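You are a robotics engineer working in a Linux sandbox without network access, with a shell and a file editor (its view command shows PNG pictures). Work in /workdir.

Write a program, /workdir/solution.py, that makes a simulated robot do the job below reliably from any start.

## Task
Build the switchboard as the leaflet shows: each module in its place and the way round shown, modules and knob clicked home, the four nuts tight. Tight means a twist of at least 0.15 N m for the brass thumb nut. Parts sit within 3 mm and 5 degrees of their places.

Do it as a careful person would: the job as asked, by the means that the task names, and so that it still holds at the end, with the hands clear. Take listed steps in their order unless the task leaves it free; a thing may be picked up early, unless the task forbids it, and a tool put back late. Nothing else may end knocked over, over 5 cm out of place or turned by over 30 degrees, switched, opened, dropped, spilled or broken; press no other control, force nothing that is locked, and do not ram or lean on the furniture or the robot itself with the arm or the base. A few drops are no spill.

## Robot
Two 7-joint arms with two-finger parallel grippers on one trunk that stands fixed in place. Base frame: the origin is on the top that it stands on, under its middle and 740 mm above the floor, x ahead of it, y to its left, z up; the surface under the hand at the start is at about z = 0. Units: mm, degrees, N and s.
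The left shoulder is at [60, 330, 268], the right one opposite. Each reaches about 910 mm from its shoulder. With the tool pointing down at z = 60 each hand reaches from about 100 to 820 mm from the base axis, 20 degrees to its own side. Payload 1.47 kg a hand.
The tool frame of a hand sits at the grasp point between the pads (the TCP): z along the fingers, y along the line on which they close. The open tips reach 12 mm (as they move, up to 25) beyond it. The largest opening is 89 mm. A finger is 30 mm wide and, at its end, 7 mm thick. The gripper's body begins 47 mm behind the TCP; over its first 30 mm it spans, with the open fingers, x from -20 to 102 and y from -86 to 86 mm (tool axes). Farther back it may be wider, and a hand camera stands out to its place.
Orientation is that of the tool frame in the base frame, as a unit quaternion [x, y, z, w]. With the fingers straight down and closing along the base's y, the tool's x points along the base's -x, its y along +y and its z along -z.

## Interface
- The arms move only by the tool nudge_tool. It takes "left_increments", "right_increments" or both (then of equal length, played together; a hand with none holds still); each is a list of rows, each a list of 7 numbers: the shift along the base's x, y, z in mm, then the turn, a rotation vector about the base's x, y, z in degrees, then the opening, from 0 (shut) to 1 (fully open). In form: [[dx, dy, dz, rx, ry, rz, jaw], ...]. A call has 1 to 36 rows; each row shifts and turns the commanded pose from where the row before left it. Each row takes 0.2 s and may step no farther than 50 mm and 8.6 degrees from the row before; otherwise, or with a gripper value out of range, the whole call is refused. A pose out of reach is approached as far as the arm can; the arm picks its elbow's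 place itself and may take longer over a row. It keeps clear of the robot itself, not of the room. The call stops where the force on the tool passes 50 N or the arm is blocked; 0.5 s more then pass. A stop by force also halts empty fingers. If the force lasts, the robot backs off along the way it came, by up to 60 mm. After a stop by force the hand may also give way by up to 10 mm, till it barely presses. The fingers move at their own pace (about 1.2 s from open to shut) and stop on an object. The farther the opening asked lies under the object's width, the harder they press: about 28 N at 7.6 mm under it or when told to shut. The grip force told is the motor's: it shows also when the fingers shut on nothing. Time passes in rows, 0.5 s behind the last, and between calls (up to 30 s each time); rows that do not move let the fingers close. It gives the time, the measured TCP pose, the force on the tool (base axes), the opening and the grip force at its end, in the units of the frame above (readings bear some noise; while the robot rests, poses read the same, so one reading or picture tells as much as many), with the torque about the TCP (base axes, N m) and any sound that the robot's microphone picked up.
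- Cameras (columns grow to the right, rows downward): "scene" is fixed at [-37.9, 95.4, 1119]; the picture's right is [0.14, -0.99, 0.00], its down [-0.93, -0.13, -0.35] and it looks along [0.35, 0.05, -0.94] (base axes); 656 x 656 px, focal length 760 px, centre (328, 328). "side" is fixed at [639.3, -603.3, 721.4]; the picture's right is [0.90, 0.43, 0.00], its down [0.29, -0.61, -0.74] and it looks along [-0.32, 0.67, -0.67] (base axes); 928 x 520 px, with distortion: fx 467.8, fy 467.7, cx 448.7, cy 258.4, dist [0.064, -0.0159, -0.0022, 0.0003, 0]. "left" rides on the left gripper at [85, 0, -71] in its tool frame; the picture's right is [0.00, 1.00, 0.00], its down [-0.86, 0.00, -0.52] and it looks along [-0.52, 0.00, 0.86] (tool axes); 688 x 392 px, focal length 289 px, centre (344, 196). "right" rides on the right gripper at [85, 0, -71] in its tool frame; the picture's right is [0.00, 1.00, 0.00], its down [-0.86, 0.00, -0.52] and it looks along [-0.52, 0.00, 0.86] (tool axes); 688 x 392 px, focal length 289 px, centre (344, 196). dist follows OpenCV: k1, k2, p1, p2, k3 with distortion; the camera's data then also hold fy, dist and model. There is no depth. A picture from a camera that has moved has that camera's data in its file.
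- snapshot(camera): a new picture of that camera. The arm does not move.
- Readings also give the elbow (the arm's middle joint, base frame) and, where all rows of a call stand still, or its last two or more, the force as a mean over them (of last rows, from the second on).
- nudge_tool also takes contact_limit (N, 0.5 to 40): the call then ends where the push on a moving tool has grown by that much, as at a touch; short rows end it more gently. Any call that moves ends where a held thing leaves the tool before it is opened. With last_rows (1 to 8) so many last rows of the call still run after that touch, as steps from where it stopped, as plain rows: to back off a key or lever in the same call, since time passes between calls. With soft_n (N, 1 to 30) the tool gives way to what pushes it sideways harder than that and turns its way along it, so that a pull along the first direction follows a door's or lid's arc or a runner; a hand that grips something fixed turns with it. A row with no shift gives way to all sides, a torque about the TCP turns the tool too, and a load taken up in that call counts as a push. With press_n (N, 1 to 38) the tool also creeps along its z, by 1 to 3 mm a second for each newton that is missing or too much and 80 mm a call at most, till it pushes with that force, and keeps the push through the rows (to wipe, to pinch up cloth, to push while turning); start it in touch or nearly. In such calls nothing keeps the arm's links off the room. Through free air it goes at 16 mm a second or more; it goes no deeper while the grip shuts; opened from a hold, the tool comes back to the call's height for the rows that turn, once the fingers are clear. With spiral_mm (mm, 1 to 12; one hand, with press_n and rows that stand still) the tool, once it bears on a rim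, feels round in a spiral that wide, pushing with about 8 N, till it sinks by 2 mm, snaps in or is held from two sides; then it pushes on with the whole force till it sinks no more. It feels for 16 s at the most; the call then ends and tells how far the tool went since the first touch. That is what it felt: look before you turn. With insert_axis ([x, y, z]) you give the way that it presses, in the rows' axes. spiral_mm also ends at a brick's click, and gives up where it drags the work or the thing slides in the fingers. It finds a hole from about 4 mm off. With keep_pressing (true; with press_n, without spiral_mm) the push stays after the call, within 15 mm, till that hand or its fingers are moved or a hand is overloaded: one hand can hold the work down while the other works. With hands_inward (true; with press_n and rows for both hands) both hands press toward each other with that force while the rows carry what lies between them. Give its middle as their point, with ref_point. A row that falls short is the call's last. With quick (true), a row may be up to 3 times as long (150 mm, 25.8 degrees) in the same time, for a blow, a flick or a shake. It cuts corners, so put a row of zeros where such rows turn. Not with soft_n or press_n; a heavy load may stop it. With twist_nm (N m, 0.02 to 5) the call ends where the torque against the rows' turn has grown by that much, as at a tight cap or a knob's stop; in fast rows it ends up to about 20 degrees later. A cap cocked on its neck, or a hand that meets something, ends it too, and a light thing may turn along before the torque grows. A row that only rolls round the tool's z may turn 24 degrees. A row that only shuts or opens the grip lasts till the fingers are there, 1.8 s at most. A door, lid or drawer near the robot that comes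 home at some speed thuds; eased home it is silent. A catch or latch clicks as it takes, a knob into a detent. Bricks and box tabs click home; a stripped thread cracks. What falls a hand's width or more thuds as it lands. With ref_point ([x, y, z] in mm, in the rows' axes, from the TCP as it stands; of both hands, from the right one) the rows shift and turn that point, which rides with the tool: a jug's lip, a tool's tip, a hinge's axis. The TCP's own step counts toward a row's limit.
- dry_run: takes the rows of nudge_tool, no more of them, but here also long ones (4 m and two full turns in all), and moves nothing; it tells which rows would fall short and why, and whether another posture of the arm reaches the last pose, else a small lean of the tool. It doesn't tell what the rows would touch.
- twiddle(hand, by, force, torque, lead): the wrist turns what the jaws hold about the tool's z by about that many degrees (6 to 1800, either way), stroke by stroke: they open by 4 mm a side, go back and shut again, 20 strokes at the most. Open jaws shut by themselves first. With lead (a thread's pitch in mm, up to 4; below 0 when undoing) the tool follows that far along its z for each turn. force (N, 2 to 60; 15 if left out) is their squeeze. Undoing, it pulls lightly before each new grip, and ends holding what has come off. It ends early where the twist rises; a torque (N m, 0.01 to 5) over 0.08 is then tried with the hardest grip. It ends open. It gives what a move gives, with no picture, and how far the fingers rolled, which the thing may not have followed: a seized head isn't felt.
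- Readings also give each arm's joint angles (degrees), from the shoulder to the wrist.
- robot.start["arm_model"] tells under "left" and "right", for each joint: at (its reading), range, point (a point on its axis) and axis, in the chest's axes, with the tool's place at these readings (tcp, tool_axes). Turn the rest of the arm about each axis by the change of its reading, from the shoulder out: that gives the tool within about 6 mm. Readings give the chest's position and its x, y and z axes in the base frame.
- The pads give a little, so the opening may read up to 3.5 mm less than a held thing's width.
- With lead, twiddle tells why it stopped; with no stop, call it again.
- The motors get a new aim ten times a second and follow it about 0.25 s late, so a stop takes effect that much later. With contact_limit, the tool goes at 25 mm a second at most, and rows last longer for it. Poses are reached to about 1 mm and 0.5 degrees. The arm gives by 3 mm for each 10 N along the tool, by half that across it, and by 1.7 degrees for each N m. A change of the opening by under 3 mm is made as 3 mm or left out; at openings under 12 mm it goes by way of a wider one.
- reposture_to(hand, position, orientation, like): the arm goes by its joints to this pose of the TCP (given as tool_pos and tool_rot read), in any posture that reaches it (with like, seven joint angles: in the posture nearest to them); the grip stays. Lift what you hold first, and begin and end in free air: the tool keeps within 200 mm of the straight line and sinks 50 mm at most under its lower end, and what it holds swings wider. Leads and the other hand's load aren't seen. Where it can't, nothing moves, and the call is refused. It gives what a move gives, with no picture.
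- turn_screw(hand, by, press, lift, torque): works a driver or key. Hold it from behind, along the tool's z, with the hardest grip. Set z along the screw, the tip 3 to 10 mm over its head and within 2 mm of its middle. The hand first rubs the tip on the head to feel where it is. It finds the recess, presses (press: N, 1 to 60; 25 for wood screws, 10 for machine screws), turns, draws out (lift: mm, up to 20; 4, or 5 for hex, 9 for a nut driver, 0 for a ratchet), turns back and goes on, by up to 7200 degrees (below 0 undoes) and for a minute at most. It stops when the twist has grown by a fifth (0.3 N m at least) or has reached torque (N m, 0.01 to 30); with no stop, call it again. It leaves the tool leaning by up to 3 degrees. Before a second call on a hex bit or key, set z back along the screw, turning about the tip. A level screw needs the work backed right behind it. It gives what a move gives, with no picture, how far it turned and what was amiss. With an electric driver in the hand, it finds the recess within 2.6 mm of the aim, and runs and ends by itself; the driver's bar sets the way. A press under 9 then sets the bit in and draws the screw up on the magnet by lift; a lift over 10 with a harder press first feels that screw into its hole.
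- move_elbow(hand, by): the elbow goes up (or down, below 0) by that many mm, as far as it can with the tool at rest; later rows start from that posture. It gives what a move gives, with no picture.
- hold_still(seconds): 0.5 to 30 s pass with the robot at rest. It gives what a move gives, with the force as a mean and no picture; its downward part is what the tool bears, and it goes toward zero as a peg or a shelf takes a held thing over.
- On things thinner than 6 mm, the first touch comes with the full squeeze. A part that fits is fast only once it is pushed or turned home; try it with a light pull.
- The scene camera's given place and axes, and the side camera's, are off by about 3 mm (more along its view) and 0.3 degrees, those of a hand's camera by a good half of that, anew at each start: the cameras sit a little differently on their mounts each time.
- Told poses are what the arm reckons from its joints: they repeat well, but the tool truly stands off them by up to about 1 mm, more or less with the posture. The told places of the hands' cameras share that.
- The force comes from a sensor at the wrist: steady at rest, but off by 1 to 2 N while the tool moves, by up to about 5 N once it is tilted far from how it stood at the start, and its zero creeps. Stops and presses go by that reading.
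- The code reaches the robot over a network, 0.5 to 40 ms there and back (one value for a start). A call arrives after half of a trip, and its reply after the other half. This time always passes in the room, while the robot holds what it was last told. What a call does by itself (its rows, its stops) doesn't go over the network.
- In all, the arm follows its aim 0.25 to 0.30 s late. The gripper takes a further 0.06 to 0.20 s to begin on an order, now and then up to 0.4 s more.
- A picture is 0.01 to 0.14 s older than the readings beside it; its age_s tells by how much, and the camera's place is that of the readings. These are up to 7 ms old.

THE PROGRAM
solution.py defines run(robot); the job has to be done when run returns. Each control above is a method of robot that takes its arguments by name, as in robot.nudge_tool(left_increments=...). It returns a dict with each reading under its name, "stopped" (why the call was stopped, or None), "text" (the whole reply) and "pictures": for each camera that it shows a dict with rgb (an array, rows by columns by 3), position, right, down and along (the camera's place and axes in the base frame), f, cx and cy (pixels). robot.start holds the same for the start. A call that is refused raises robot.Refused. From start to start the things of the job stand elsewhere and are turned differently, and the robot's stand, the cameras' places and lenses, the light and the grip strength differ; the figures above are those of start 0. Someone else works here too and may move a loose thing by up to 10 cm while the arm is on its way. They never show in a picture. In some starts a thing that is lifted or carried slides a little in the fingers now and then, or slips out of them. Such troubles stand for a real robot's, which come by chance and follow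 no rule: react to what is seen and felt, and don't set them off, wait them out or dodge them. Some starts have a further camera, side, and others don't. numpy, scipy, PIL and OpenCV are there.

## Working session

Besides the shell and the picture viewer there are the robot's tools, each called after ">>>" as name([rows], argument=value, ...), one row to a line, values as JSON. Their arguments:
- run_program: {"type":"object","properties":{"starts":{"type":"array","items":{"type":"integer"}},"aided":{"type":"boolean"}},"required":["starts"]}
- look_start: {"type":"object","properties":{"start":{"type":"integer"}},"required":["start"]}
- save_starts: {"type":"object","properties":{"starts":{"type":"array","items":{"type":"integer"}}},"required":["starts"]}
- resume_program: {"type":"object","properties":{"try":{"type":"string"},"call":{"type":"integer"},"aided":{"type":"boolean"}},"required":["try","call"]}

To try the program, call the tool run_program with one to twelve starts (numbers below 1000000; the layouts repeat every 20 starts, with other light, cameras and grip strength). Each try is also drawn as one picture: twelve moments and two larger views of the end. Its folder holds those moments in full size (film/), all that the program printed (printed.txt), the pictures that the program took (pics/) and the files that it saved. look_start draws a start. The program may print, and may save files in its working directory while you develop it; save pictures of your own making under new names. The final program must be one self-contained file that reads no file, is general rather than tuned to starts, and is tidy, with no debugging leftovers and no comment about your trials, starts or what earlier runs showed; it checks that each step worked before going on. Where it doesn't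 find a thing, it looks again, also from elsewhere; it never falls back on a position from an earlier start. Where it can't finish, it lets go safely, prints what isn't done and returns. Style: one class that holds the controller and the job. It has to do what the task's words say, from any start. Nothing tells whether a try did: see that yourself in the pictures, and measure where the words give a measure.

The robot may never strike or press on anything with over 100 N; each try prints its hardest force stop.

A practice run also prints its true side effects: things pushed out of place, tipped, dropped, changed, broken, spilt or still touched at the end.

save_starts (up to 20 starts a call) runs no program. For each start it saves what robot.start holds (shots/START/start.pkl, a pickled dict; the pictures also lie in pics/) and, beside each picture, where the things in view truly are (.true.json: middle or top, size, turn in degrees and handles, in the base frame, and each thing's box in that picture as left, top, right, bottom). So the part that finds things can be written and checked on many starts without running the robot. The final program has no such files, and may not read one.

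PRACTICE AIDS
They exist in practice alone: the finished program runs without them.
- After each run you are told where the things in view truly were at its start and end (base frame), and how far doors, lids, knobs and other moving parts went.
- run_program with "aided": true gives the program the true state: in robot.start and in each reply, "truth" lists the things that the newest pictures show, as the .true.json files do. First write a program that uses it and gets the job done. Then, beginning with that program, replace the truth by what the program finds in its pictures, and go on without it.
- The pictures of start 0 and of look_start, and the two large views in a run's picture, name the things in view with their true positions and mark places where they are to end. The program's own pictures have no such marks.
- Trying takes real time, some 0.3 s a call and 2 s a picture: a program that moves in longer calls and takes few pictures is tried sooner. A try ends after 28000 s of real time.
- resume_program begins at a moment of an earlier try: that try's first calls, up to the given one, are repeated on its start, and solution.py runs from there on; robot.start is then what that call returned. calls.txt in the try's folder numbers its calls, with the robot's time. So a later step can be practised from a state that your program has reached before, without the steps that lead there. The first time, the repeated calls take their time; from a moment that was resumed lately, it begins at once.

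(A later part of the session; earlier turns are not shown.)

```bash
cd /workdir; cat src/c_body.py
```

```text
# ---------------------------------------------------------------- the robot's body and obstacles

def tip_reach(opening):
    """How far the fingertips stand beyond the TCP."""
    return float(np.interp(opening, (0, 12, 26, 34, 45, 55, 70, 89), (24.4, 24.9, 24.8, 24.3, 23.4, 22, 18.5, 12)))


def block(frame, size, rounding=0.0, pieces=()):
    """A box about the frame's origin, its upright edges rounded with this radius; it may hold convex pieces."""
    half = np.array(size, float) / 2
    return Record(frame=frame, back=inverse(frame), half=half, rounding=rounding, radius=norm(half), pieces=pieces)


def column(place, radius, bottom, top):
    return block(pose((*place[:2], (bottom + top) / 2)), (2 * radius, 2 * radius, top - bottom), radius)


def bounding_block(kind, frame):
    shape = shape_of(kind)
    size = np.ptp(shape.corners, axis=0)
    pieces = [] if kind in STOCK else [planes @ inverse(frame) for planes in shape.solids]
    return block(frame @ pose(shape.corners.min(0) + size / 2), size, size[0] / 2 if kind in ROUND else 0, pieces)


def footprint(board):
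    return block(board, (*PLATE, 200))


def rim(frame, height):
    """Points all round the outline of the box or of a plate, at a height above the table."""
    outline = oblong(*PLATE)
    points = np.vstack(np.linspace(outline, np.roll(outline, 1, 0), 12, endpoint=False))
    return ring(apply(frame, ring(points, 0))[:, :2], height)


def stand_blocks(plates):
    """For each of these poses of a plate, the two strips under it and the low tie at their one end or the other."""
    return [block(shifted(plate, UP * -STRIP_TOP) @ pose(np.multiply(place, side)), size) for plate in plates for side in (-1, 1)
            for place, size in (((80, 0, 0), (18, 166, 2 * STRIP_TOP)), ((0, 72, 0), (160, 20, 6)))]


def corners(solid):
    return apply(solid.frame, np.array(list(product((-1, 1), repeat=3))) * solid.half)


def surface_points(solid, spacing):
    axes = [np.linspace(-1, 1, int(np.ceil(2 * half / spacing)) + 1) for half in solid.half]
    cells = np.array(list(product(*axes)))
    return apply(solid.frame, cells[np.abs(cells).max(1) == 1] * solid.half)


def distance(solid, points):
    """How far each point is from a block; inside it, less than zero."""
    def beyond(first, second):
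        larger = np.maximum(first, second)
        return np.where(np.minimum(first, second) > 0, np.sqrt(first * first + second * second), larger)

    x, y, z = np.abs(solid.back[:3, :3] @ points.T + solid.back[:3, 3:]) - solid.half[:, None]
    gaps = beyond(beyond(x + solid.rounding, y + solid.rounding) - solid.rounding, z)
    if solid.pieces and (near := gaps < 18).any():
        finer = np.min([(planes[:, :3] @ points[near].T + planes[:, 3:]).max(0) for planes in solid.pieces], axis=0)
        gaps[near] = np.maximum(gaps[near], finer.clip(None, 18))
    return gaps


def clearance(points, solids, enough=20.0):
    """The least distance from the points to any of the solids, counted up to enough."""
    columns = points.T.copy()
    middles = np.array([solid.frame[:3, 3] for solid in solids]).reshape(-1, 3)
    apart = norm(middles - middles.clip(columns.min(1), columns.max(1)))
    return min([enough] + [distance(solid, points).min() for solid, gap in zip(solids, apart) if gap < solid.radius + enough])


@lru_cache(None)
def finger_blocks(opening):
    """Tips, pads and links of both fingers, in the tool frame."""
    tip = tip_reach(opening)
    knuckle = np.array([np.interp(opening, (0, 45, 55, 89), values) for values in ((52, 70, 74, 85), (-36, -48, -52, -64))])
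    root = np.array([opening / 2 + 13, tip - 44])
    along = knuckle - root
    blocks = []
    for side in (pose(), pose(yaw=180)):
        link = pose((0, *(root + knuckle) / 2), roll=heading(along)) @ pose((0, 0, -9))
        blocks += [block(side @ pose((0, opening / 2 + 3.5, tip - 5)), (30, 7, 10)),
                   block(side @ pose((0, opening / 2 + 6.5, tip - 30)), (30, 13, 42)),
                   block(side @ link, (26, norm(along), 18))]
    return blocks


@lru_cache(None)
def hand_points(opening):
    """Points all over the fingers, and over the gripper's body with its camera, in the tool frame."""
    fingers = finger_blocks(opening)
    body = [block(pose((3, 0, -66)), (46, 102, 42)), block(pose((0, 0, -120)), (70, 100, 66)),
            block(pose((0, 0, -215)), (92, 92, 124)), block(pose((-43, 0, -96)), (26, 40, 36)),
            block(pose((88, 0, -80), pitch=-CAMERA_LEAN), (28, 34, 28)),
            block(pose((54, 0, -103), pitch=-CAMERA_LEAN), (56, 14, 10))]
    return (np.vstack([surface_points(b, 6) for b in fingers if b.half[0] == 15]),
            np.vstack([surface_points(b, 14) for b in body + [b for b in fingers if b.half[0] != 15]]))


def arm_model(start, hand):
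    model = start["arm_model"][hand]
    chest = pose(start["chest position"])
    chest[:3, :3] = np.transpose(start["chest axes"])
    tool = pose(model["tcp"])
    tool[:3, :3] = Rotation.from_matrix(np.transpose(model["tool_axes"])).as_matrix()
    points, axes = apply(chest, model["point"]), unit(np.array(model["axis"]) @ chest[:3, :3].T)
    return Record(zero=np.array(model["at"]), limits=np.array(model["range"]), tool=chest @ tool,
                  points=points, axes=axes, sense=np.sign(axes[0, 2]), foot=points[0] * (1, 1, 0))


def forward(arm, joints):
    """The tool's pose at these joint angles, with a point on each joint's axis and the axes."""
    turns = Rotation.from_rotvec(arm.axes * np.radians(joints - arm.zero)[:, None]).as_matrix()
    frame, points, axes = np.eye(4), np.empty((7, 3)), np.empty((7, 3))
    for i in range(7):
        points[i], axes[i] = apply(frame, arm.points[i]), frame[:3, :3] @ arm.axes[i]
        frame[:3, :3] = frame[:3, :3] @ turns[i]
        frame[:3, 3] = points[i] - frame[:3, :3] @ arm.points[i]
    return frame @ arm.tool, points, axes


def posture(arm, tool):
    """Joint angles that give this pose with the elbow straight up, or None if it is out of reach."""
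    wrist = apply(tool, (0, 0, -247)) - arm.points[0]
    if norm(wrist) > 725:
        return None
    bearing = heading(wrist + [60, 0, 0])
    twist = wrap(tool_numbers(tool)[3] - bearing - 180)
    joints = np.array([arm.sense * bearing, 0, 0, 110, 0, 70, -arm.sense * twist])
    for _ in range(30):
        now, points, axes = forward(arm, joints)
        error = np.r_[difference(now, tool) * np.repeat([1 / 300, np.pi / 180], 3), -np.radians(joints[2])]
        if np.abs(error).max() < 1e-3:
            joints[6] = wrap(joints[6])
            return joints
        rates = np.vstack([np.cross(axes, now[:3, 3] - points).T / 300, axes.T, np.eye(7)[2]])
        step = np.degrees(np.linalg.solve(rates.T @ rates + 1e-4 * np.eye(7), rates.T @ error))
        joints += step * min(1, 25 / np.abs(step).max())
    return None


def strain(arm, joints):
    """How awkward a posture is: 0 if easy, about 1 near a joint's end, infinite out of reach."""
    if joints is None or joints[3] < 18 or (joints < arm.limits[:, 0] + 2).any() or (joints > arm.limits[:, 1] - 2).any():
        return np.inf
    excess = ((45 - joints[3]) / 30, (joints[3] - 160) / 20, (abs(joints[6]) - 150) / 40,
              (abs(joints[4]) - 50) / 70, (-joints[1] - 50) / 50)
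    return float(np.sum(np.clip(excess, 0, None)))


def joint_span(start, end):
    """How long a move between two postures is, in degrees; the wrist counts for less."""
    return norm(np.subtract(end, start) * [1, 1, 1, 1, 0.5, 0.5, 0.3])


def links(arm, joints):
    """The corners of a line that runs through the arm's links, from the shoulder to the flange."""
    _, points, axes = forward(arm, joints)
    bend = points[4] + 0.67 * axes[4] * ((points[3] - points[4]) @ axes[4])
    return np.array([points[1], points[3], bend, points[4], points[6]])


def link_blocks(line):
    blocks = []
    for start, end in zip(line, line[1:]):
        along = end - start
        frame = pose((start + end) / 2, heading(along), np.degrees(np.arccos(unit(along)[2])))
        blocks.append(block(frame, np.add((0, 0, norm(along)), 2 * LINK_RADIUS), LINK_RADIUS))
    return blocks


# ---------------------------------------------------------------- grasps

def bar_holds(kind):
    """Where the fingertips can take a plate, or the board so as to slide it; each with the width there."""
    if kind in PLATES:
        width, places, tips = (34.8, [0], -3) if kind == "grid" else (27.6, [-29, 29], 0.5)
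        return [(pose((x, 0, 3), pitch=lean) @ pose(UP * (-6 if lean else tips - 3)), width)
                for x in places for lean in (0, -12, 12, -22, 22)]
    if kind == 0:
        return [(pose(yaw=side) @ pose((x, y, 28), yaw), width) for side in (0, 180) for x, y, yaw, width
                in ((-55, 77.2, 0, 15.7), (0, 77.2, 0, 15.7), (55, 77.2, 0, 15.7), (111.1, 0, 90, 27.8))]
    if kind == 1:
        return [(shifted(tips, UP * BOX_TOP), width) for tips, width in bar_holds("grid")]
    return [(pose((*SLOTS[0][1:], COVER_TOP + 1.5)), 44.6)]


@lru_cache(None)
def grasps_of(kind):
    """The ways to hold a thing, as tool poses in its frame. Only the upright ones serve for fitting it."""
    if kind not in STOCK:
        return [Record(tool=tips @ tool_pose(UP * tip_reach(width), flip), width=width, opening=round(width) + 16,
                       cost=abs(tips[0, 2]), fits=kind == "grid" or not tips[0, 2])
                for tips, width in bar_holds(kind) for flip in (0, 180)]
    # Each hold is the fingers' lean from the part's z, and the x and z of the middle of their tips.
    holds = {"knob": ((0, 0, 5), (60, -4.2, 14.5), (90, -5, 8), (130, -8.5, 3), (180, 0, 11)),
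             "nut": ((0, 0, 11), (60, -1, 15.5), (71, -4, 15), (130, -8.5, 9), (180, 0, 20))}.get(
        kind, ((0, 0, 21), (60, -2.9, 19), (83, -4.5, 22.5), (41, 0, 17), (23, 4.2, 16.3), (106, -3.8, 26.2),
               (130, -4, 14.5), (180, 0, 25), (83, 3, 22.5)))
    grasps, height = [], shape_of(kind).corners[:, 2].max()

    def add(tips, flip, width, cost, fits=False):
        for aside in (0, -8, 8):
            grasps.append(Record(tool=tips @ tool_pose(UP * tip_reach(width), flip) @ pose((aside, 0, 0)), width=width,
                                 opening=round(width) + 13, cost=cost + abs(aside) / 8, fits=fits and not aside))

    for side in range(0, 360, 30 if kind in ROUND else 90):
        across = kind not in ROUND and side % 180 > 0
        width = {"knob": 25.6, "nut": 21.6}.get(kind, 22 if across and kind in NARROW else 44.6)
        for rank, (lean, x, z) in enumerate(holds):
            for flip in (0, 180) if lean % 180 else (0,):
                add(pose(yaw=side) @ pose((x, 0, z), pitch=lean), flip, width, 0.06 * rank + 0.2 * across, not (lean or across))
        for flip in (-90, 90):
            add(pose(yaw=side) @ pose((-2, 0, height / 2), pitch=90), flip, height, 1.5)
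    return grasps


def is_workable(tool):
    """Whether the hand leans no farther than it can work."""
    return abs(tool[2, 1]) < 0.55 and tool[2, 2] < -0.45 and tool[2, 0] > -0.68


def off_the_table(tool, width):
    """The pose raised as far as the fingertips need to stay off the table."""
    return shifted(tool, UP * max(0, 1.5 - apply(tool, hand_points(round(width))[0])[:, 2].min()))
```

```bash
cd /workdir; cat src/e1_moves.py
```

```text
# ---------------------------------------------------------------- the controller

class Switchboard:
    """Drives both arms, one at a time, and builds the switchboard.

    A step that goes wrong raises RuntimeError; the hand is then freed and the step is begun anew.
    """

    def __init__(self, robot):
        self.robot, self.readings = robot, robot.start
        self.arms = {hand: arm_model(robot.start, hand) for hand in HANDS}
        self.table = np.array([[np.inf] * 2, [-np.inf] * 2])
        for hand, arm in self.arms.items():
            self.hand, self.arm, picture = hand, arm, robot.start["pictures"][hand]
            arm.aim, arm.opening, arm.idle = self.tool(), FULL_OPENING, self.joints()
            arm.mount, arm.hue = np.eye(4), mat_colour(make_view(picture, np.eye(4)))
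            self.measure_table(self.view(picture, []))
        self.board, self.leaflet, self.loose, self.stands = None, None, [], []
        self.held, self.fallen, self.lost_at = None, None, np.array([400.0, 0, 0])
        self.tare, self.snapped, self.failures, self.faults = np.zeros(3), False, [], []

    # ------------------------------------------------------------ readings and plain moves

    def reading(self, name):
        return self.readings[f"{self.hand}_{name}"]

    def tool(self):
        frame = pose(self.reading("tool_pos"))
        frame[:3, :3] = Rotation.from_quat(self.reading("tool_rot")).as_matrix()
        return frame

    def joints(self):
        return np.array(self.reading("joint angles"))

    def force(self):
        return np.array(self.reading("contact_force")) - self.tare

    def command(self, control, **arguments):
        """Calls one of the robot's controls, and returns why it stopped early, if it did."""
        self.readings = getattr(self.robot, control)(**arguments)
        self.snapped |= "snap" in str(self.readings.get("heard"))
        stopped = self.readings["stopped"] or ""
        if stopped:
            self.arm.aim = self.tool()
        if self.held and ("left the tool" in stopped or self.reading("width") < self.held.grasp.width / 2):
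            kind, self.held, self.lost_at = self.held.kind, None, self.tool()[:3, 3]
            raise RuntimeError(f"the {kind} slipped out of the fingers")
        return stopped

    def rows(self, step, count, **options):
        row = [*(np.asarray(step) / count).tolist(), self.arm.opening / FULL_OPENING]
        return self.command("nudge_tool", **{f"{self.hand}_increments": [row] * count}, **options)

    def nudge(self, goal, stride=25, **options):
        """Moves the tool straight to a pose close by."""
        step, self.arm.aim = difference(self.arm.aim, goal), goal
        count = int(np.clip(np.ceil(max(norm(step[:3]) / stride, norm(step[3:]) / 7)), 1, 36))
        return self.rows(step, count, **options)

    def rise(self, by):
        return self.nudge(shifted(self.arm.aim, UP * by))

    def set_fingers(self, opening):
        self.arm.opening = opening
        self.rows(np.zeros(6), 1)

    def let_go(self, opening):
        """Takes the load off the hand and opens it."""
        self.nudge(self.tool())
        self.held = None
        self.set_fingers(opening)

    # ------------------------------------------------------------ keeping clear

    def robot_blocks(self, hand):
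        """The camera mast, and the other arm where it stands idle."""
        other = self.arms[HANDS[hand == HANDS[0]]]
        line, tool = links(other, other.idle), forward(other, other.idle)[0]
        return [block(pose((8, 0, 68)), (132, 112, 136), 45), column((-10, 10), 45, 0, 1100), column(other.foot, 75, 0, 190),
                column(other.foot, 125, 190, 400), *link_blocks(line), block(tool @ pose((25, 0, -75)), (160, 172, 190), 50)]

    def obstacles(self, hand, without=()):
        """The robot, the walls behind the table and at its left end, and everything on it."""
        far, left = self.table[1]
        solids = self.robot_blocks(hand) + [block(pose((far + 100, 0, 400)), (200, 3000, 1600)),
                                            block(pose((300, left + 100, 400)), (3000, 200, 1600))]
        if not self.board:
            return solids + [block(pose((400, 0, 0)), (800, 3000, 200))]
        solids.append(block(self.leaflet.frame @ pose(pitch=30) @ pose((60, 0, 155)), (124, 432, 316)))
        return solids + stand_blocks(self.stands) + [bounding_block(thing.kind, thing.frame) for thing in [self.board, *self.loose]
                                                     if not any(thing is other for other in without)]

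    def room(self, hand, joints, opening, obstacles, load=None):
        """By how much the fingers, the hand, the arm and a load are clearer than they have to be."""
        arm = self.arms[hand]
        tool, line = forward(arm, joints)[0], links(arm, joints)
        fingers, body = (apply(tool, points) for points in hand_points(round(opening)))
        along = np.vstack([np.linspace(start, end, 6) for start, end in zip(line, line[1:])])[3:]
        own = [column(arm.foot, 85, 0, 190), column(arm.foot, 110, 190, 340)]
        spare = [clearance(fingers, obstacles) - 2.5, clearance(body, obstacles + own) - 7, body[:, 2].min() - 10,
                 clearance(along, obstacles, LINK_RADIUS + 30) - LINK_RADIUS]
        if load is not None:
            spare.append(clearance(apply(tool, load), [*obstacles, column(arm.foot, 63, 0, 340)]) - 4)
        return min(spare)

    def effort(self, hand, tool, opening, obstacles):
        """How awkward or cramped it is to come down to this pose; infinite where it can't be done."""
        arm, cost = self.arms[hand], 0
        for height, wanted in ((0, 0), (HOVER, 10)):
            joints = posture(arm, shifted(tool, UP * height))
            if strain(arm, joints) == np.inf or (room := self.room(hand, joints, opening, obstacles)) < wanted:
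                return np.inf
            cost = max(cost, strain(arm, joints) + max(0, 10 - room) / 20)
        return cost + 0.7 * sum(hand == other and norm(difference(tool, known)) < 25 for other, known in self.failures)

    def stopovers(self, ends):
        """Postures to pass through between two: above either, or in the open with the wrist turned as in either."""
        tools = [shifted(tool, UP * (height - tool[2, 3])) for tool in (forward(self.arm, joints)[0] for joints in ends)
                 for height in (150, 220, 330) if height > tool[2, 3]]
        stops = [posture(self.arm, tool) for tool in tools]
        for out, bearing, height in product((260, 400, 530), range(-60, 61, 30), (170, 300)):
            middle = posture(self.arm, tool_pose(apply(pose(self.arm.foot, bearing), (out, 0, height)), 180 + bearing))
            stops += [np.r_[middle[:6], joints[6]] for joints in ends]
        return [joints for joints in stops if strain(self.arm, joints) < np.inf]

    def route(self, last, refused):
        """The shortest clear chain of postures that leads to the last; a leg is checked only when its turn comes."""
        obstacles, opening = self.obstacles(self.hand), self.held.grasp.width if self.held else self.arm.opening
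        load = surface_points(bounding_block(self.held.kind, self.held.grip), 15) if self.held else None

        def room(joints):
            return self.room(self.hand, joints, opening, obstacles, load) if forward(self.arm, joints)[0][2, 3] > 60 else -np.inf

        def is_clear(i, j):
            least = min(10, *(room(stops[end]) - 2 for end in (i, j)))
            between = np.linspace(stops[i], stops[j], int(joint_span(stops[i], stops[j]) / 2.5) + 2)
            return (not any(np.allclose((stops[i], stops[j]), leg, atol=2) for leg in refused)
                    and all(room(joints) >= least for joints in np.random.default_rng(0).permutation(between)))

        stops = [self.joints(), last]
        if is_clear(0, 1):
            return [last]
        stops += [joints for joints in self.stopovers(stops) if room(joints) > 12]
        lengths = joint_span(np.array(stops)[:, None], stops) + 25 * (1 - np.eye(len(stops)))
        queue, chains = [(0, 0, 0, 0)], {}
        while queue and 1 not in chains:
            _, gone, i, j = heappop(queue)
            if j not in chains and (not chains or is_clear(i, j)):
                chains[j] = [*chains.get(i, ()), stops[j]]
                for k, length in enumerate(gone + lengths[j]):
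                    heappush(queue, (length + 1.5 * lengths[k, 1], length, j, k))
        return chains.get(1, [])[1:]

    def swing(self, joints):
        """Goes by the joints to a posture; in halves where the robot won't make the whole move at once."""
        goal = forward(self.arm, joints)[0]
        try:
            stopped = self.command("reposture_to", hand=self.hand, position=goal[:3, 3].tolist(), like=joints.tolist(),
                                   orientation=Rotation.from_matrix(goal[:3, :3]).as_quat().tolist())
        except self.robot.Refused:
            if np.abs(joints - self.joints()).max() < 45:
                raise
            self.swing((self.joints() + joints) / 2)
            return self.swing(joints)
        if stopped:
            raise RuntimeError(f"the {self.hand} arm was stopped on its way")
        self.arm.aim = goal

    def travel(self, goal):
        """Takes the hand through free air to a pose, by the first way that is clear."""
        if norm(difference(self.arm.aim, goal)) < 20:
            self.nudge(goal)
            return
        last, refused = posture(self.arm, goal), []
        while strain(self.arm, last) < np.inf and len(refused) < 5 and (route := self.route(last, refused)):
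            try:
                for joints in route:
                    self.swing(joints)
                return
            except self.robot.Refused:
                refused.append((self.joints(), joints))
        raise RuntimeError(f"the {self.hand} hand found no clear way")

    def park(self):
        """Takes the hand up and out to its own side."""
        base, (right, left) = self.arm.foot, self.table[:, 1]
        aside = np.clip(base[1] + 200 * np.sign(base[1]), right, left - 160) - base[1]
        out = np.array([np.sqrt(250 ** 2 - aside ** 2), aside])
        self.travel(tool_pose((*(base[:2] + out), 450), 180 + heading(out)))
        self.arm.idle = self.joints()

    def use(self, hand):
        if hand != self.hand:
            self.park()
            self.hand, self.arm = hand, self.arms[hand]
```

```bash
cd /workdir; cat src/e2_looks.py
```

```text
    # ------------------------------------------------------------ looking

    def view(self, picture, solids):
        """A picture of the hand at work made ready for use, without its fingers and these solids."""
        view = make_view(picture, self.arm.mount)
        fingers = [apply(self.tool(), corners(finger)) for finger in finger_blocks(round(self.reading("width")))]
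        for points in fingers + [corners(solid) for solid in solids]:
            view.usable[silhouette(view, points, 3)] = 0
        weigh_colours(view, self.arm.hue)
        view.hand = self.hand
        return view

    def snapshot(self):
        picture = self.robot.snapshot(camera=self.hand)["pictures"][self.hand]
        return self.view(picture, [*self.robot_blocks(self.hand), column(self.arm.foot, 66, 0, 330)])

    def snapshot_from(self, tool):
        self.travel(tool)
        return self.snapshot()

    def measure_table(self, view):
        places = on_level(view, np.argwhere(view.mat)[::7, ::-1], 0)[:, :2]
        low, high = np.percentile(places, (0.05, 99.95), axis=0)
        self.table = np.array([np.minimum(self.table[0], low), np.maximum(self.table[1], high)])

    def close_off(self, view):
        """Leaves out of the search what lies beyond the table or behind the leaflet."""
        outline = oblong(self.table[1, 0], np.ptp(self.table[:, 1]), self.table[1, 0] / 2, self.table[:, 1].mean())
        view.open &= silhouette(view, ring(outline, 0), 0)
        view.open[covered(view, "leaflet", self.leaflet.frame, 12)] = 0

    def lookouts(self):
        """Poses from which the cameras see all of the table, each with its hand."""
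        right, left = self.table[:, 1]
        for hand, outer, inner in (("left", left - 220, 60), ("right", right + 220, -60)):
            inner += (left + right) / 2
            for x, y, lean in ((490, outer, 0), (430, outer, 19), (430, inner, 19), (490, inner, 0)):
                yield hand, camera_at((x, y, 300), 180, lean)

    def survey(self):
        """Finds everything on the table, and how the cameras sit on their mounts."""
        views = []
        for hand, tool in self.lookouts():
            self.use(hand)
            with suppress(RuntimeError):
                views.append(self.snapshot_from(tool))
        across = np.arange(self.table[0, 1] + 80, self.table[1, 1] - 80, 30)
        self.leaflet = find_large(views, "leaflet", list(product(range(450, 680, 25), across, [0])), [0])
        for view in views:
            self.close_off(view)
        self.board, *self.loose = (find_large(views, kind, list(product(range(100, 600, 30), across, [height])))
                                   for kind, height in ((0, 0), ("grid", STRIP_TOP), ("cover", STRIP_TOP)))
        self.stands = [plate.frame for plate in self.loose]
        for hand in reversed(HANDS):
            self.calibrate(hand)
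        for view in views:
            view.camera = view.camera @ self.arms[view.hand].mount
            self.find_parts(view)

    def calibrate(self, hand):
        """Looks at a plate from three turns of the wrist alone, and fits the camera's mount to that."""
        self.use(hand)
        base, obstacles, options = self.arm.foot, self.obstacles(hand), []
        for plate, out in product(self.loose, (0, 50, 100)):
            place = plate.frame[:3, 3] + out * unit((plate.frame[:3, 3] - base) * [1, 1, 0]) + UP * 156
            tools = [tool_pose(place, heading(place - base) + 180 + turn) for turn in (-110, 0, 110)]
            cost = sum(self.effort(hand, tool, FULL_OPENING, obstacles) for tool in tools) + out / 300 + norm(place - base) / 300
            options.append((cost, plate, tools))
        for _, plate, tools in sorted(options, key=lambda option: option[0])[:3]:
            with suppress(RuntimeError):
                views = [self.snapshot_from(tool) for tool in tools]
                frame, mount, quality = fit_mount(views, shape_of(plate.kind), self.refound(views, plate).frame)
                if quality > 0.45:
                    plate.frame, self.arm.mount = frame, mount
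                    return

    def large_things(self):
        return [thing for thing in [self.board, *self.loose] if thing.kind not in STOCK]

    def forget(self, thing):
        self.loose, self.lost_at = [other for other in self.loose if other is not thing], centre(thing)

    def refound(self, views, thing):
        """A known thing fitted anew; a large one that isn't where it was is sought round about."""
        found = judged(views, thing.kind, thing.frame, 3, 4) if thing is self.fallen else identified(views, thing)
        if thing.kind not in STOCK and not is_sound(found):
            found = best_of([found, find_large(views, thing.kind, thing.frame[:3, 3] + lattice(120, 30))])
        return found

    def follow_up(self, view, thing):
        """Fits a small part anew if the view shows it well; forgets it if it is gone."""
        now = appraised([view], thing.kind, thing.frame, thing.quality)
        if now.shown > 0.6 and now.seen_from < 450 and (now.match < 0.4 or now.seen_from < max(230, 0.8 * thing.seen_from)):
            now = self.refound([view], thing)
            if is_sound(now):
                vars(thing).update(vars(now))
            elif now.match < 0.4:
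                return self.forget(thing)
        view.open[covered(view, thing.kind, thing.frame, 5)] = 0

    def find_parts(self, view):
        """Brings the list of small parts up to date with what a view shows."""
        parts = sorted((thing for thing in self.loose if thing.kind in STOCK),
                       key=lambda thing: norm(centre(thing) - view.camera[:3, 3]))
        if any(thing is self.fallen for thing in parts):
            self.follow_up(view, self.fallen)
        for solid in stand_blocks(self.stands) + [bounding_block(thing.kind, thing.frame) for thing in self.large_things()]:
            view.open[silhouette(view, corners(solid).clip((-np.inf, -np.inf, 0)), 4)] = 0
        for thing in parts:
            if thing is not self.fallen:
                self.follow_up(view, thing)
        tried = []
        while places := [place for place in blobs(view, 450) if all(norm(place - other) > 20 for other in tried)]:
            tried.append(places[0])
            thing = recognise([view], places[0])
            if is_sound(thing) and thing.shown > 0.7:
                self.loose = [other for other in self.loose if norm(centre(other) - centre(thing)) > 20] + [thing]
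                view.open[covered(view, thing.kind, thing.frame, 5)] = 0

    def check_grip(self, view):
        """Measures how the held thing sits in the fingers, and takes it out of the view."""
        held, tool = self.held, self.tool()
        fits = [fit_in_hand(view, shape_of(held.kind), tool, held.grip, slack) for slack in (0.4, 3, 7, 14)]
        grip, quality = max(fits, key=lambda fit: fit[1] + 0.15 * (fit is fits[0]))
        if quality + appraised([view], held.kind, tool @ grip, quality).match.clip(0, 0.3) < 0.52:
            raise RuntimeError(f"the {held.kind} doesn't sit in the fingers as it should")
        held.grip = grip
        hidden = covered(view, held.kind, tool @ grip, 3)
        view.usable[hidden] = view.open[hidden] = 0

    def look(self):
        """Takes a picture and brings all that it shows up to date; what it bore out gets a new seen_from."""
        view = self.snapshot()
        if self.held:
            self.check_grip(view)
        self.close_off(view)
        for thing in self.large_things():
            now = appraised([view], thing.kind, thing.frame, thing.quality)
            if now.shown > 0.15 and now.seen_from < 330:
                now = self.refound([view], thing)
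                if is_sound(now):
                    now.frame = nearest_like(thing.kind, now.frame, thing.frame)
                    vars(thing).update(vars(now))
        self.find_parts(Record(**{**vars(view), "open": view.open.copy()}))
        return view

    def confirms(self, thing):
        """Looks, and says whether that showed the thing."""
        thing.seen_from = np.inf
        self.look()
        return thing.seen_from < np.inf

    def look_round(self, place, height):
        """Two views down on a place from different sides, by the hand that gets them more easily."""
        options = []
        for hand in HANDS:
            obstacles = self.obstacles(hand)
            tools = {yaw: camera_at(apply(pose((*place[:2], height), yaw), (60, 0, 0)), yaw) for yaw in range(0, 360, 45)}
            costs = {yaw: self.effort(hand, tool, self.arms[hand].opening, obstacles) for yaw, tool in tools.items()}
            options += [(costs[a] + costs[b] + 0.3 * (hand != self.hand) - abs(wrap(a - b)) / 900, hand, tools[a], tools[b])
                        for a, b in product(tools, tools) if abs(wrap(a - b)) >= 90]
        _, hand, *tools = min(options, key=lambda option: option[0])
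        self.use(hand)
        for tool in tools:
            self.travel(tool)
            yield self.look()

    def parts(self, kind):
        return [thing for thing in self.loose if thing.kind == kind]

    def is_missing(self, kind):
        return len(self.parts(kind)) < sum(other == kind for other, *_ in STEPS[self.board.kind:])

    def inspect(self, kind, place):
        """Looks round a place for a missing part; if it isn't flat on the table, then lying anyhow, far and near."""
        for height, reach in ((280, 150), (220, 20)):
            views = []
            for view in self.look_round(place, height):
                if not self.is_missing(kind):
                    return
                views.append(view)
            for view, thing in product(views, self.loose):
                if thing.kind in STOCK:
                    view.open[covered(view, thing.kind, thing.frame, 1)] = 0
            places = place * (1, 1, 0) + lattice(reach, 10 if kind in STOCK else 20)
            for thing in self.large_things():
                beneath = distance(bounding_block(thing.kind, thing.frame), places + UP * 17) < 0
                places[beneath, 2] = 50 if thing is self.board else 19
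            found = find_askew(views, kind, places, self.large_things())
            if not is_sound(found):
                return
            place = centre(found)
        self.fallen = found
        self.loose.append(found)

    def seek(self, kind):
        """The loose parts of a kind. While one is missing the table is searched, outward from where it was lost."""
        right, left = self.table[:, 1]
        stations = [self.lost_at, *map(np.array, product((200, 400, 600), np.linspace(right + 150, left - 150, 5), [0]))]
        for place in sorted(stations, key=lambda place: norm(place - stations[0])):
            if self.is_missing(kind):
                for thing in self.loose:
                    thing.seen_from = np.inf
                with suppress(RuntimeError, self.robot.Refused):
                    self.inspect(kind, place)
        if not self.parts(kind):
            raise RuntimeError(f"no {kind} was found")
        return self.parts(kind)
```

```bash
cd /workdir; cat src/e3_job.py
```

```text
    # ------------------------------------------------------------ planning

    def resting_places(self, part, reserved):
        """For each way that a part can rest, the poses in which it can be set down, each with its extra cost."""
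        obstacles = self.obstacles(self.hand, [part]) + [footprint(frame) for frame in reserved]
        if part.kind in PLATES:
            frames = [nearest_like("cover", stand, part.frame) @ pose((x, y, 0)) for stand in self.stands
                      for x in (-30, 0, 30) for y in (-50, 0, 50) if norm(stand[:3, 3] - part.frame[:3, 3]) < 100]
            return [(pose(), [(frame, 0) for frame in frames if clearance(rim(frame, 30), obstacles) > 10])]
        spots = np.array(list(product(range(180, 660, 20), np.arange(*self.table[:, 1], 20)[4:-3], [0])))
        spots = np.vstack([centre(part) * (1, 1, 0), spots])
        room = np.min([distance(solid, spots + UP * 12) for solid in obstacles], axis=0)
        detour = norm(spots - centre(part)) + norm(spots - centre(self.board))
        costs, chosen = (detour - detour.min()) / 1200 + (80 - room).clip(0) / 150, []
        for i in np.argsort(costs):
            if room[i] > ELBOW_ROOM and len(chosen) < 24 and all(norm(spots[i] - spots[j]) > 55 for j in chosen):
                chosen.append(i)
        return [(rest, [option for frames in placed(rest, spots[chosen], range(0, 360, 30)) for option in zip(frames, costs[chosen])])
                for rest in rests_of(part.kind) if chosen]

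    def grasp_effort(self, step, kind, obstacles):
        """How hard it is to have the hand at a step's place, with the part held as the step has it."""
        tool = step.frame @ step.grasp.tool
        raised = off_the_table(tool, step.grasp.width)
        slack = 5 if kind in PLATES else 12 if step.stage == "put" and step.frame[2, 2] < 0.9 else 0.5
        if raised[2, 3] - tool[2, 3] > slack:
            return np.inf
        effort = self.effort(step.hand, raised, step.grasp.opening, obstacles) + abs(tool[2, 1])
        if kind == "nut" and step.stage == "fit" and effort < np.inf:
            effort += 150 / (self.free_roll(step.hand, tool, obstacles) + 1e-9) - 1
        return effort

    def steps_after(self, step, kind, goals, places):
        """The steps that can follow one, each with its extra cost and the least number of moves still left."""
        if step.stage == "put":
            for hand, grasp in product(HANDS, grasps_of(kind)):
                if is_workable(step.frame @ grasp.tool):
                    left = 1 if grasp.fits else 2 + int(grasp.tool[2, 2] > -0.45) + int(grasp.tool[2, 2] > 0.9)
                    yield Record(stage="pick", hand=hand, grasp=grasp, frame=step.frame), grasp.cost + 0.1 * (hand != step.hand), left
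            return
        for goal in goals if step.grasp.fits else ():
            yield Record(stage="fit", hand=step.hand, grasp=step.grasp, frame=goal), 1, 0
        for rest, options in places:
            extra, left = 1 + 0.2 * (not is_usual(kind, rest)), 1 + int(rest[2, 2] < 0.9) + int(rest[2, 2] < -0.5)
            for frame, detour in options if is_workable(rest @ step.grasp.tool) else ():
                yield Record(stage="put", hand=step.hand, grasp=step.grasp, frame=frame), extra + detour, left

    def plan(self, part, seat, reserved=()):
        """The first of the easiest moves that take a part to its seat, or None.

        The search goes best first over picks and puts, and works out a step's effort only when its turn comes.
        With reserved, the poses that the board is to go through, the first move puts the part out of their way.
        """
        turns = (0, 180) if part.kind == "grid" else like_turns(part.kind)
        goals = [[self.board.frame, *reserved][-1] @ seat @ pose(yaw=turn) for turn in turns]
        obstacles = {(hand, last): self.obstacles(hand, [part, self.board] if last else [part])
                     for hand, last in product(HANDS, (False, True))}
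        places, order, reached, known = self.resting_places(part, reserved), count(), set(), {}

        def effort(step):
            key = step.stage, step.hand, step.grasp.opening, ((step.frame @ step.grasp.tool).round(2) + 0).tobytes()
            if key not in known:
                known[key] = self.grasp_effort(step, part.kind, obstacles[step.hand, step.stage == "fit"])
            return known[key]

        easiest = min(effort(Record(stage="fit", hand=hand, grasp=grasp, frame=goal))
                      for hand, grasp, goal in product(HANDS, grasps_of(part.kind), goals) if grasp.fits)
        queue = [(0, -1, Record(stage="put", hand=self.hand, frame=part.frame, cost=0, weighed=True, first=None))]
        while queue and easiest < np.inf and len(known) < 8000:
            rank, _, step = heappop(queue)
            state = (step.hand, id(step.grasp), not step.first) if step.stage == "pick" else (step.stage, step.frame.tobytes(), not reached)
            if state in reached:
                continue
            if not step.weighed:
                step.cost, step.weighed = step.cost + effort(step), True
                if step.cost < np.inf:
                    heappush(queue, (rank + effort(step) - 0.2, next(order), step))
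                continue
            if step.stage == "fit":
                return Record(part=part, whole_cost=step.cost, **vars(step.first or step))
            for new, extra, left in self.steps_after(step, part.kind, goals if step.first or not reserved else [], places):
                new.cost, new.weighed = step.cost + extra, False
                new.first = step.first or (step if reached and step.stage == "put" else None)
                heappush(queue, (new.cost + (1.3 * left + easiest if left else 0) + 0.2, next(order), new))
            reached.add(state)
        return None

    def free_roll(self, hand, tool, obstacles):
        """How far the hand can roll clockwise from this pose, up to one stroke."""
        arm, joints = self.arms[hand], posture(self.arms[hand], tool)
        for angle in range(15, 151, 15):
            rolled = joints + np.eye(7)[6] * arm.sense * angle
            if strain(arm, rolled) == np.inf or self.room(hand, rolled, 35, obstacles) < 0:
                return angle - 15
        return 150

    def next_move(self, kind, seat):
        """The move to make with a part of this kind: a fallen one comes first, then the one that is easiest to fit."""
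        parts, moves, goal = self.seek(kind), [], (self.board.frame @ seat)[:3, 3]
        parts.sort(key=lambda part: (part is not self.fallen, part.frame[2, 2] < 0.9, norm(centre(part) - goal)))
        for part in parts:
            if move := self.plan(part, seat):
                if part is self.fallen or move.whole_cost < (1.8 if part.frame[2, 2] > 0.9 else 2.8):
                    return move
                moves.append(move)
        if not moves:
            raise RuntimeError(f"there is no way to take the {kind} to its place")
        return min(moves, key=lambda move: move.whole_cost)

    # ------------------------------------------------------------ getting the board into reach

    def spare_reach(self, board):
        """By how much the places still to be filled are farther from the arms' feet and the mast than is needed."""
        places = apply(board, [(x, y, 0) for _, x, y, _ in STEPS[self.board.kind:]])
        return (norm(places[:, None] - [*(arm.foot for arm in self.arms.values()), (0, 0, 0)]) - (225, 225, 175)).min()

    def in_the_way(self, course):
        """The small parts that the board would crowd in going through these poses."""
        parts = [thing for thing in self.loose if thing.kind in STOCK]
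        before, *after = (distance(footprint(frame), np.reshape([centre(part) for part in parts], (-1, 3)))
                          for frame in (self.board.frame, *course))
        return [part for part, crowded in zip(parts, np.min(after, 0) < np.minimum(before, ELBOW_ROOM) - 3) if crowded]

    def board_course(self):
        """The poses through which to slide the board into reach, with the least way and the least to clear."""
        fixed = self.obstacles(self.hand, [self.board, *(thing for thing in self.loose if thing.kind in STOCK)])
        steps = np.array([[*shift, 0, 0, turn] for shift in lattice(160, 8) for turn in range(-45, 46, 9)])
        costs = np.maximum(norm(steps[:, :3]) / 50, np.abs(steps[:, 5]) / 30) + norm(steps) / 200
        courses = np.stack([stepped(self.board.frame[None], steps * share, np.zeros(3))[0] for share in (1 / 3, 2 / 3, 1)], 1)
        best, least = None, np.inf
        for cost, course in ((costs[i], courses[i]) for i in np.argsort(costs)):
            if cost < least and self.spare_reach(course[-1]) > 0:
                cost += sum(1 if part.frame[2, 2] > 0.9 else 0.3 for part in self.in_the_way(course))
                if cost < least and min(clearance(rim(frame, 15), fixed) for frame in course) > 8:
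                    best, least = list(course), cost
        return best

    def slide_board(self, course):
        """Sets one part out of the board's way or, if there is none, slides the board along its course."""
        for part in self.in_the_way(course):
            if move := self.plan(part, next(pose(place) for kind, *place in STEPS if kind == part.kind), course):
                self.pick(move)
                return self.set_down(move.frame)
        if self.in_the_way(course):
            raise RuntimeError("there is no way to make room for the board")
        options = []
        for hand, grasp in product(HANDS, grasps_of(self.board.kind)):
            tools, obstacles = [frame @ grasp.tool for frame in (self.board.frame, *course)], self.obstacles(hand, [self.board])
            cost = max(self.effort(hand, tool, grasp.opening, obstacles) for tool in tools) + grasp.cost + 0.1 * (hand != self.hand)
            if cost < np.inf and np.ptp([posture(self.arms[hand], tool)[6] for tool in tools]) < 120:
                options.append(Record(part=self.board, hand=hand, grasp=grasp, cost=cost))
        if not options:
            raise RuntimeError("there is no way to slide the board")
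        move = min(options, key=lambda option: option.cost)
        grip = self.take_hold(move)
        for frame in course:
            if self.nudge(frame @ inverse(grip), stride=6, contact_limit=14):
                break
        self.board.frame = upright(self.tool() @ grip)
        self.let_go(move.grasp.opening)
        self.rise(HOVER)
        self.look()

    # ------------------------------------------------------------ taking, carrying and setting down

    def take_hold(self, move):
        """Looks at a thing from above and grips it, if it still lies as the move has it; returns its pose in the hand."""
        part, grasp, kind, planned = move.part, move.grasp, move.part.kind, move.part.frame
        name = "board" if part is self.board else kind
        self.use(move.hand)
        self.failures.append((self.hand, planned @ grasp.tool))
        if self.arm.opening != grasp.opening:
            self.set_fingers(grasp.opening)
        self.travel(shifted(planned @ grasp.tool, UP * HOVER))
        if not self.confirms(part):
            self.forget(part)
            raise RuntimeError(f"the {name} wasn't seen where it lay")
        frame = nearest_like(kind, part.frame, planned)
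        if part.kind != kind or norm(difference(planned, frame)) > 10:
            self.failures.pop()
            raise RuntimeError(f"the {name} lies otherwise than it seemed")
        tool = off_the_table(frame @ grasp.tool, grasp.width)
        joints = posture(self.arm, tool)
        if joints is None or self.room(self.hand, joints, grasp.opening, self.obstacles(self.hand, [part])) < -1.5:
            raise RuntimeError(f"there is no room to take the {name}")
        self.nudge(shifted(tool, UP * 40))
        if self.nudge(tool, stride=5, contact_limit=6):
            raise RuntimeError(f"the fingers met something at the {name}")
        self.set_fingers(0)
        if abs(self.reading("width") - grasp.width) > 2.5:
            self.set_fingers(grasp.opening)
            raise RuntimeError(f"the fingers didn't close on the {name}")
        self.failures.pop()
        return inverse(tool) @ frame

    def pick(self, move):
        grip = self.take_hold(move)
        self.held = Record(kind=move.part.kind, grasp=move.grasp, grip=grip, origin=self.arm.aim @ grip)
        self.forget(move.part)
        self.rise(HOVER)

    def carry_over(self, place, on_board):
        """Brings the held thing above a place on the table or the board; returns the tool's pose down there."""
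        def goal():
            return (self.board.frame @ place if on_board else place) @ inverse(self.held.grip)

        height = HOVER + 10 * (self.held.kind in PLATES) - place[2, 3] if on_board else HOVER
        for _ in range(4):
            self.travel(shifted(goal(), UP * height))
            if not self.confirms(self.board) and on_board:
                raise RuntimeError("the board wasn't seen where it stood")
            if norm(difference(self.arm.aim, shifted(goal(), UP * height))) < 8:
                self.nudge(shifted(goal(), UP * height))
                self.tare, self.snapped = np.array(self.reading("contact_force")), False
                return goal()
        raise RuntimeError(f"the {self.held.kind} didn't come to rest over its place")

    def set_down(self, frame):
        held, tool = self.held, self.carry_over(frame, False)
        if clearance(apply(frame, shape_of(held.kind).corners), [bounding_block(t.kind, t.frame) for t in self.loose]) < 2:
            raise RuntimeError(f"the place for the {held.kind} is taken")
        self.release_at(tool, frame)

    def release_at(self, tool, frame):
        held = self.held
        self.nudge(shifted(off_the_table(tool, held.grasp.width), UP * 30))
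        self.nudge(off_the_table(shifted(tool, UP * -2), held.grasp.width), stride=4, contact_limit=3)
        self.let_go(held.grasp.opening)
        self.loose.append(Record(kind=held.kind, frame=frame, quality=0.5, seen_from=HOVER))
        self.rise(HOVER)

    def get_clear(self):
        """Lifts the hand over everything; what it still holds after a setback goes back where it came from."""
        if self.tool()[2, 3] < 105:
            self.nudge(shifted(self.tool(), UP * (135 - self.tool()[2, 3])))
        if self.held:
            tool = self.held.origin @ inverse(self.held.grip)
            self.travel(shifted(tool, UP * HOVER))
            self.release_at(tool, self.held.origin)

    # ------------------------------------------------------------ fitting the parts

    def height_over(self, goal):
        return self.tool()[2, 3] - goal[2, 3]

    def bear_down(self, goal, above, most):
        """Pushes down in small steps, giving way sideways, until low enough, a snap or this force."""
        for _ in range(45):
            push = self.force()
            if self.snapped or push[2] > most or self.height_over(goal) < above:
                break
            self.nudge(shifted(self.arm.aim, [*(0.09 * push[:2]).clip(-1.2, 1.2), -1.2 if push[2] < 8 else -2]))

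    def enter(self, goal, above, engaged, most):
        """Lowers the held part until it is that far above its goal, or at least engaged; else feels for the way in."""
        if self.nudge(shifted(goal, UP * above), stride=4, contact_limit=6 if self.held.kind in PLATES else 3.5):
            self.bear_down(goal, above + 0.7, most)
        if self.height_over(goal) > engaged:
            self.nudge(self.tool())
            self.rows(np.zeros(6), 5, press_n=max(most, 9), spiral_mm=3, insert_axis=[0, 0, -1])
            self.arm.aim = self.tool()
        if self.height_over(goal) > engaged:
            raise RuntimeError(f"the {self.held.kind} didn't go into its place")

    def touch(self, point, opening):
        """Lifts the fingers off a part and feels down onto a point of it; returns the tool's pose if it is home."""
        self.rise(24)
        self.set_fingers(opening)
        home = tool_pose(point + UP * tip_reach(opening), tool_numbers(self.arm.aim)[3])
        self.nudge(shifted(home, UP * 19))
        self.tare = np.array(self.reading("contact_force"))
        self.nudge(shifted(home, UP * -3), stride=4, contact_limit=3)
        return home

    def click_home(self, kind, seat):
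        """Presses a module or the knob home with the fingertips, astride what stands out of its face."""
        top = {"knob": KNOB_TOP, "rocker": 30.5}.get(kind, CAP_TOP)
        beside = [x - seat[0, 3] for other, x, y, _ in STEPS[:self.board.kind] if other in NARROW and y == seat[1, 3]]
        aside = -4 * sum(np.sign(gap) for gap in beside if abs(gap) < 25)
        for along in (0, 3, -3):
            home = self.touch(apply(self.board.frame @ seat, (aside, along, top)), {"fan": 20, "lamp": 22, "breaker": 33}.get(kind, 0))
            unloaded = self.arm.aim
            self.bear_down(home, -3, 42)
            height = self.height_over(home)
            self.nudge(unloaded)
            if self.snapped and height < 2:
                return
        self.faults.append(f"a {kind} didn't click home")

    def fit_module(self, goal, seat):
        held = self.held
        self.enter(goal, *((1, 8, 19) if held.kind == "knob" else (6.5, 14.5, 14)))
        self.let_go(round(held.grasp.width) + 9)
        self.click_home(held.kind, seat)

    def fit_grid(self, goal, seat):
        self.enter(goal, -1.5, 2.5, 12)
        self.let_go(46)

    def fit_cover(self, goal, seat):
        """The fingers can't follow the cover between the modules, so it slides the rest of the way on the studs."""
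        above = 60.5 + tip_reach(self.held.grasp.width) - goal[2, 3]
        self.enter(goal, above, above + 2, 8)
        self.let_go(36)
        for _ in range(3):
            home = self.touch(apply(self.board.frame, (0, 0, COVER_TOP)), 0)
            if self.height_over(home) < 1.8:
                return
            self.rows(np.zeros(6), 5, press_n=12, spiral_mm=2)
            self.arm.aim = self.tool()
        self.faults.append("the cover doesn't lie flat")

    def fit_nut(self, goal, seat):
        stroke = max(30, self.free_roll(self.hand, goal, self.obstacles(self.hand, [self.board])))
        self.enter(goal, 2, 9, 4)
        self.held, tight = None, False
        for _ in range(3300 // stroke):
            tight = "rose to the torque" in self.command("twiddle", hand=self.hand, by=stroke, lead=0.8, torque=0.2)
            self.arm.aim, self.arm.opening = self.tool(), 31
            if tight:
                break
            back = wrap(tool_numbers(goal)[3] - tool_numbers(self.arm.aim)[3])
            self.rows([0, 0, 0, *(self.arm.aim[:3, 2] * -back)], int(abs(back) / 22) + 1)
            self.arm.aim = self.tool()
        self.set_fingers(36)
        home = self.touch(apply(self.board.frame @ seat, UP * NUT_TOP), 0)
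        if not tight or self.height_over(home) > 2:
            self.faults.append("a nut isn't tight on the cover")

    # ------------------------------------------------------------ the job

    def do_step(self, kind, seat):
        """Makes one move toward fitting a part of this kind."""
        if self.spare_reach(self.board.frame) < -10 and (course := self.board_course()):
            return self.slide_board(course)
        move = self.next_move(kind, seat)
        place = pose(seat[:3, 3], round(heading((inverse(self.board.frame) @ move.frame)[:, 0]) / 30) * 30)
        self.pick(move)
        if move.stage == "put":
            return self.set_down(move.frame)
        goal = self.carry_over(place, True)
        {"grid": self.fit_grid, "cover": self.fit_cover, "nut": self.fit_nut}.get(kind, self.fit_module)(goal, seat)
        if kind == "grid":
            self.board.frame = self.board.frame @ shifted(place, -place[:3, 3])
        self.board.kind += 1

    def build(self):
        self.survey()
        for number, (kind, *place) in enumerate(STEPS):
            self.failures = []
            for _ in range(20):
                try:
                    self.get_clear()
                    self.do_step(kind, pose(place))
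                except (RuntimeError, self.robot.Refused) as setback:
                    print(f"Trying again: {setback}.")
                if self.board.kind > number:
                    break
            else:
                self.faults.append(f"the {kind} and the parts after it aren't fitted")
                break
        self.get_clear()
        self.park()
        print("Not done: " + "; ".join(self.faults) + "." if self.faults else "The switchboard is built.")


def run(robot):
    Switchboard(robot).build()
```

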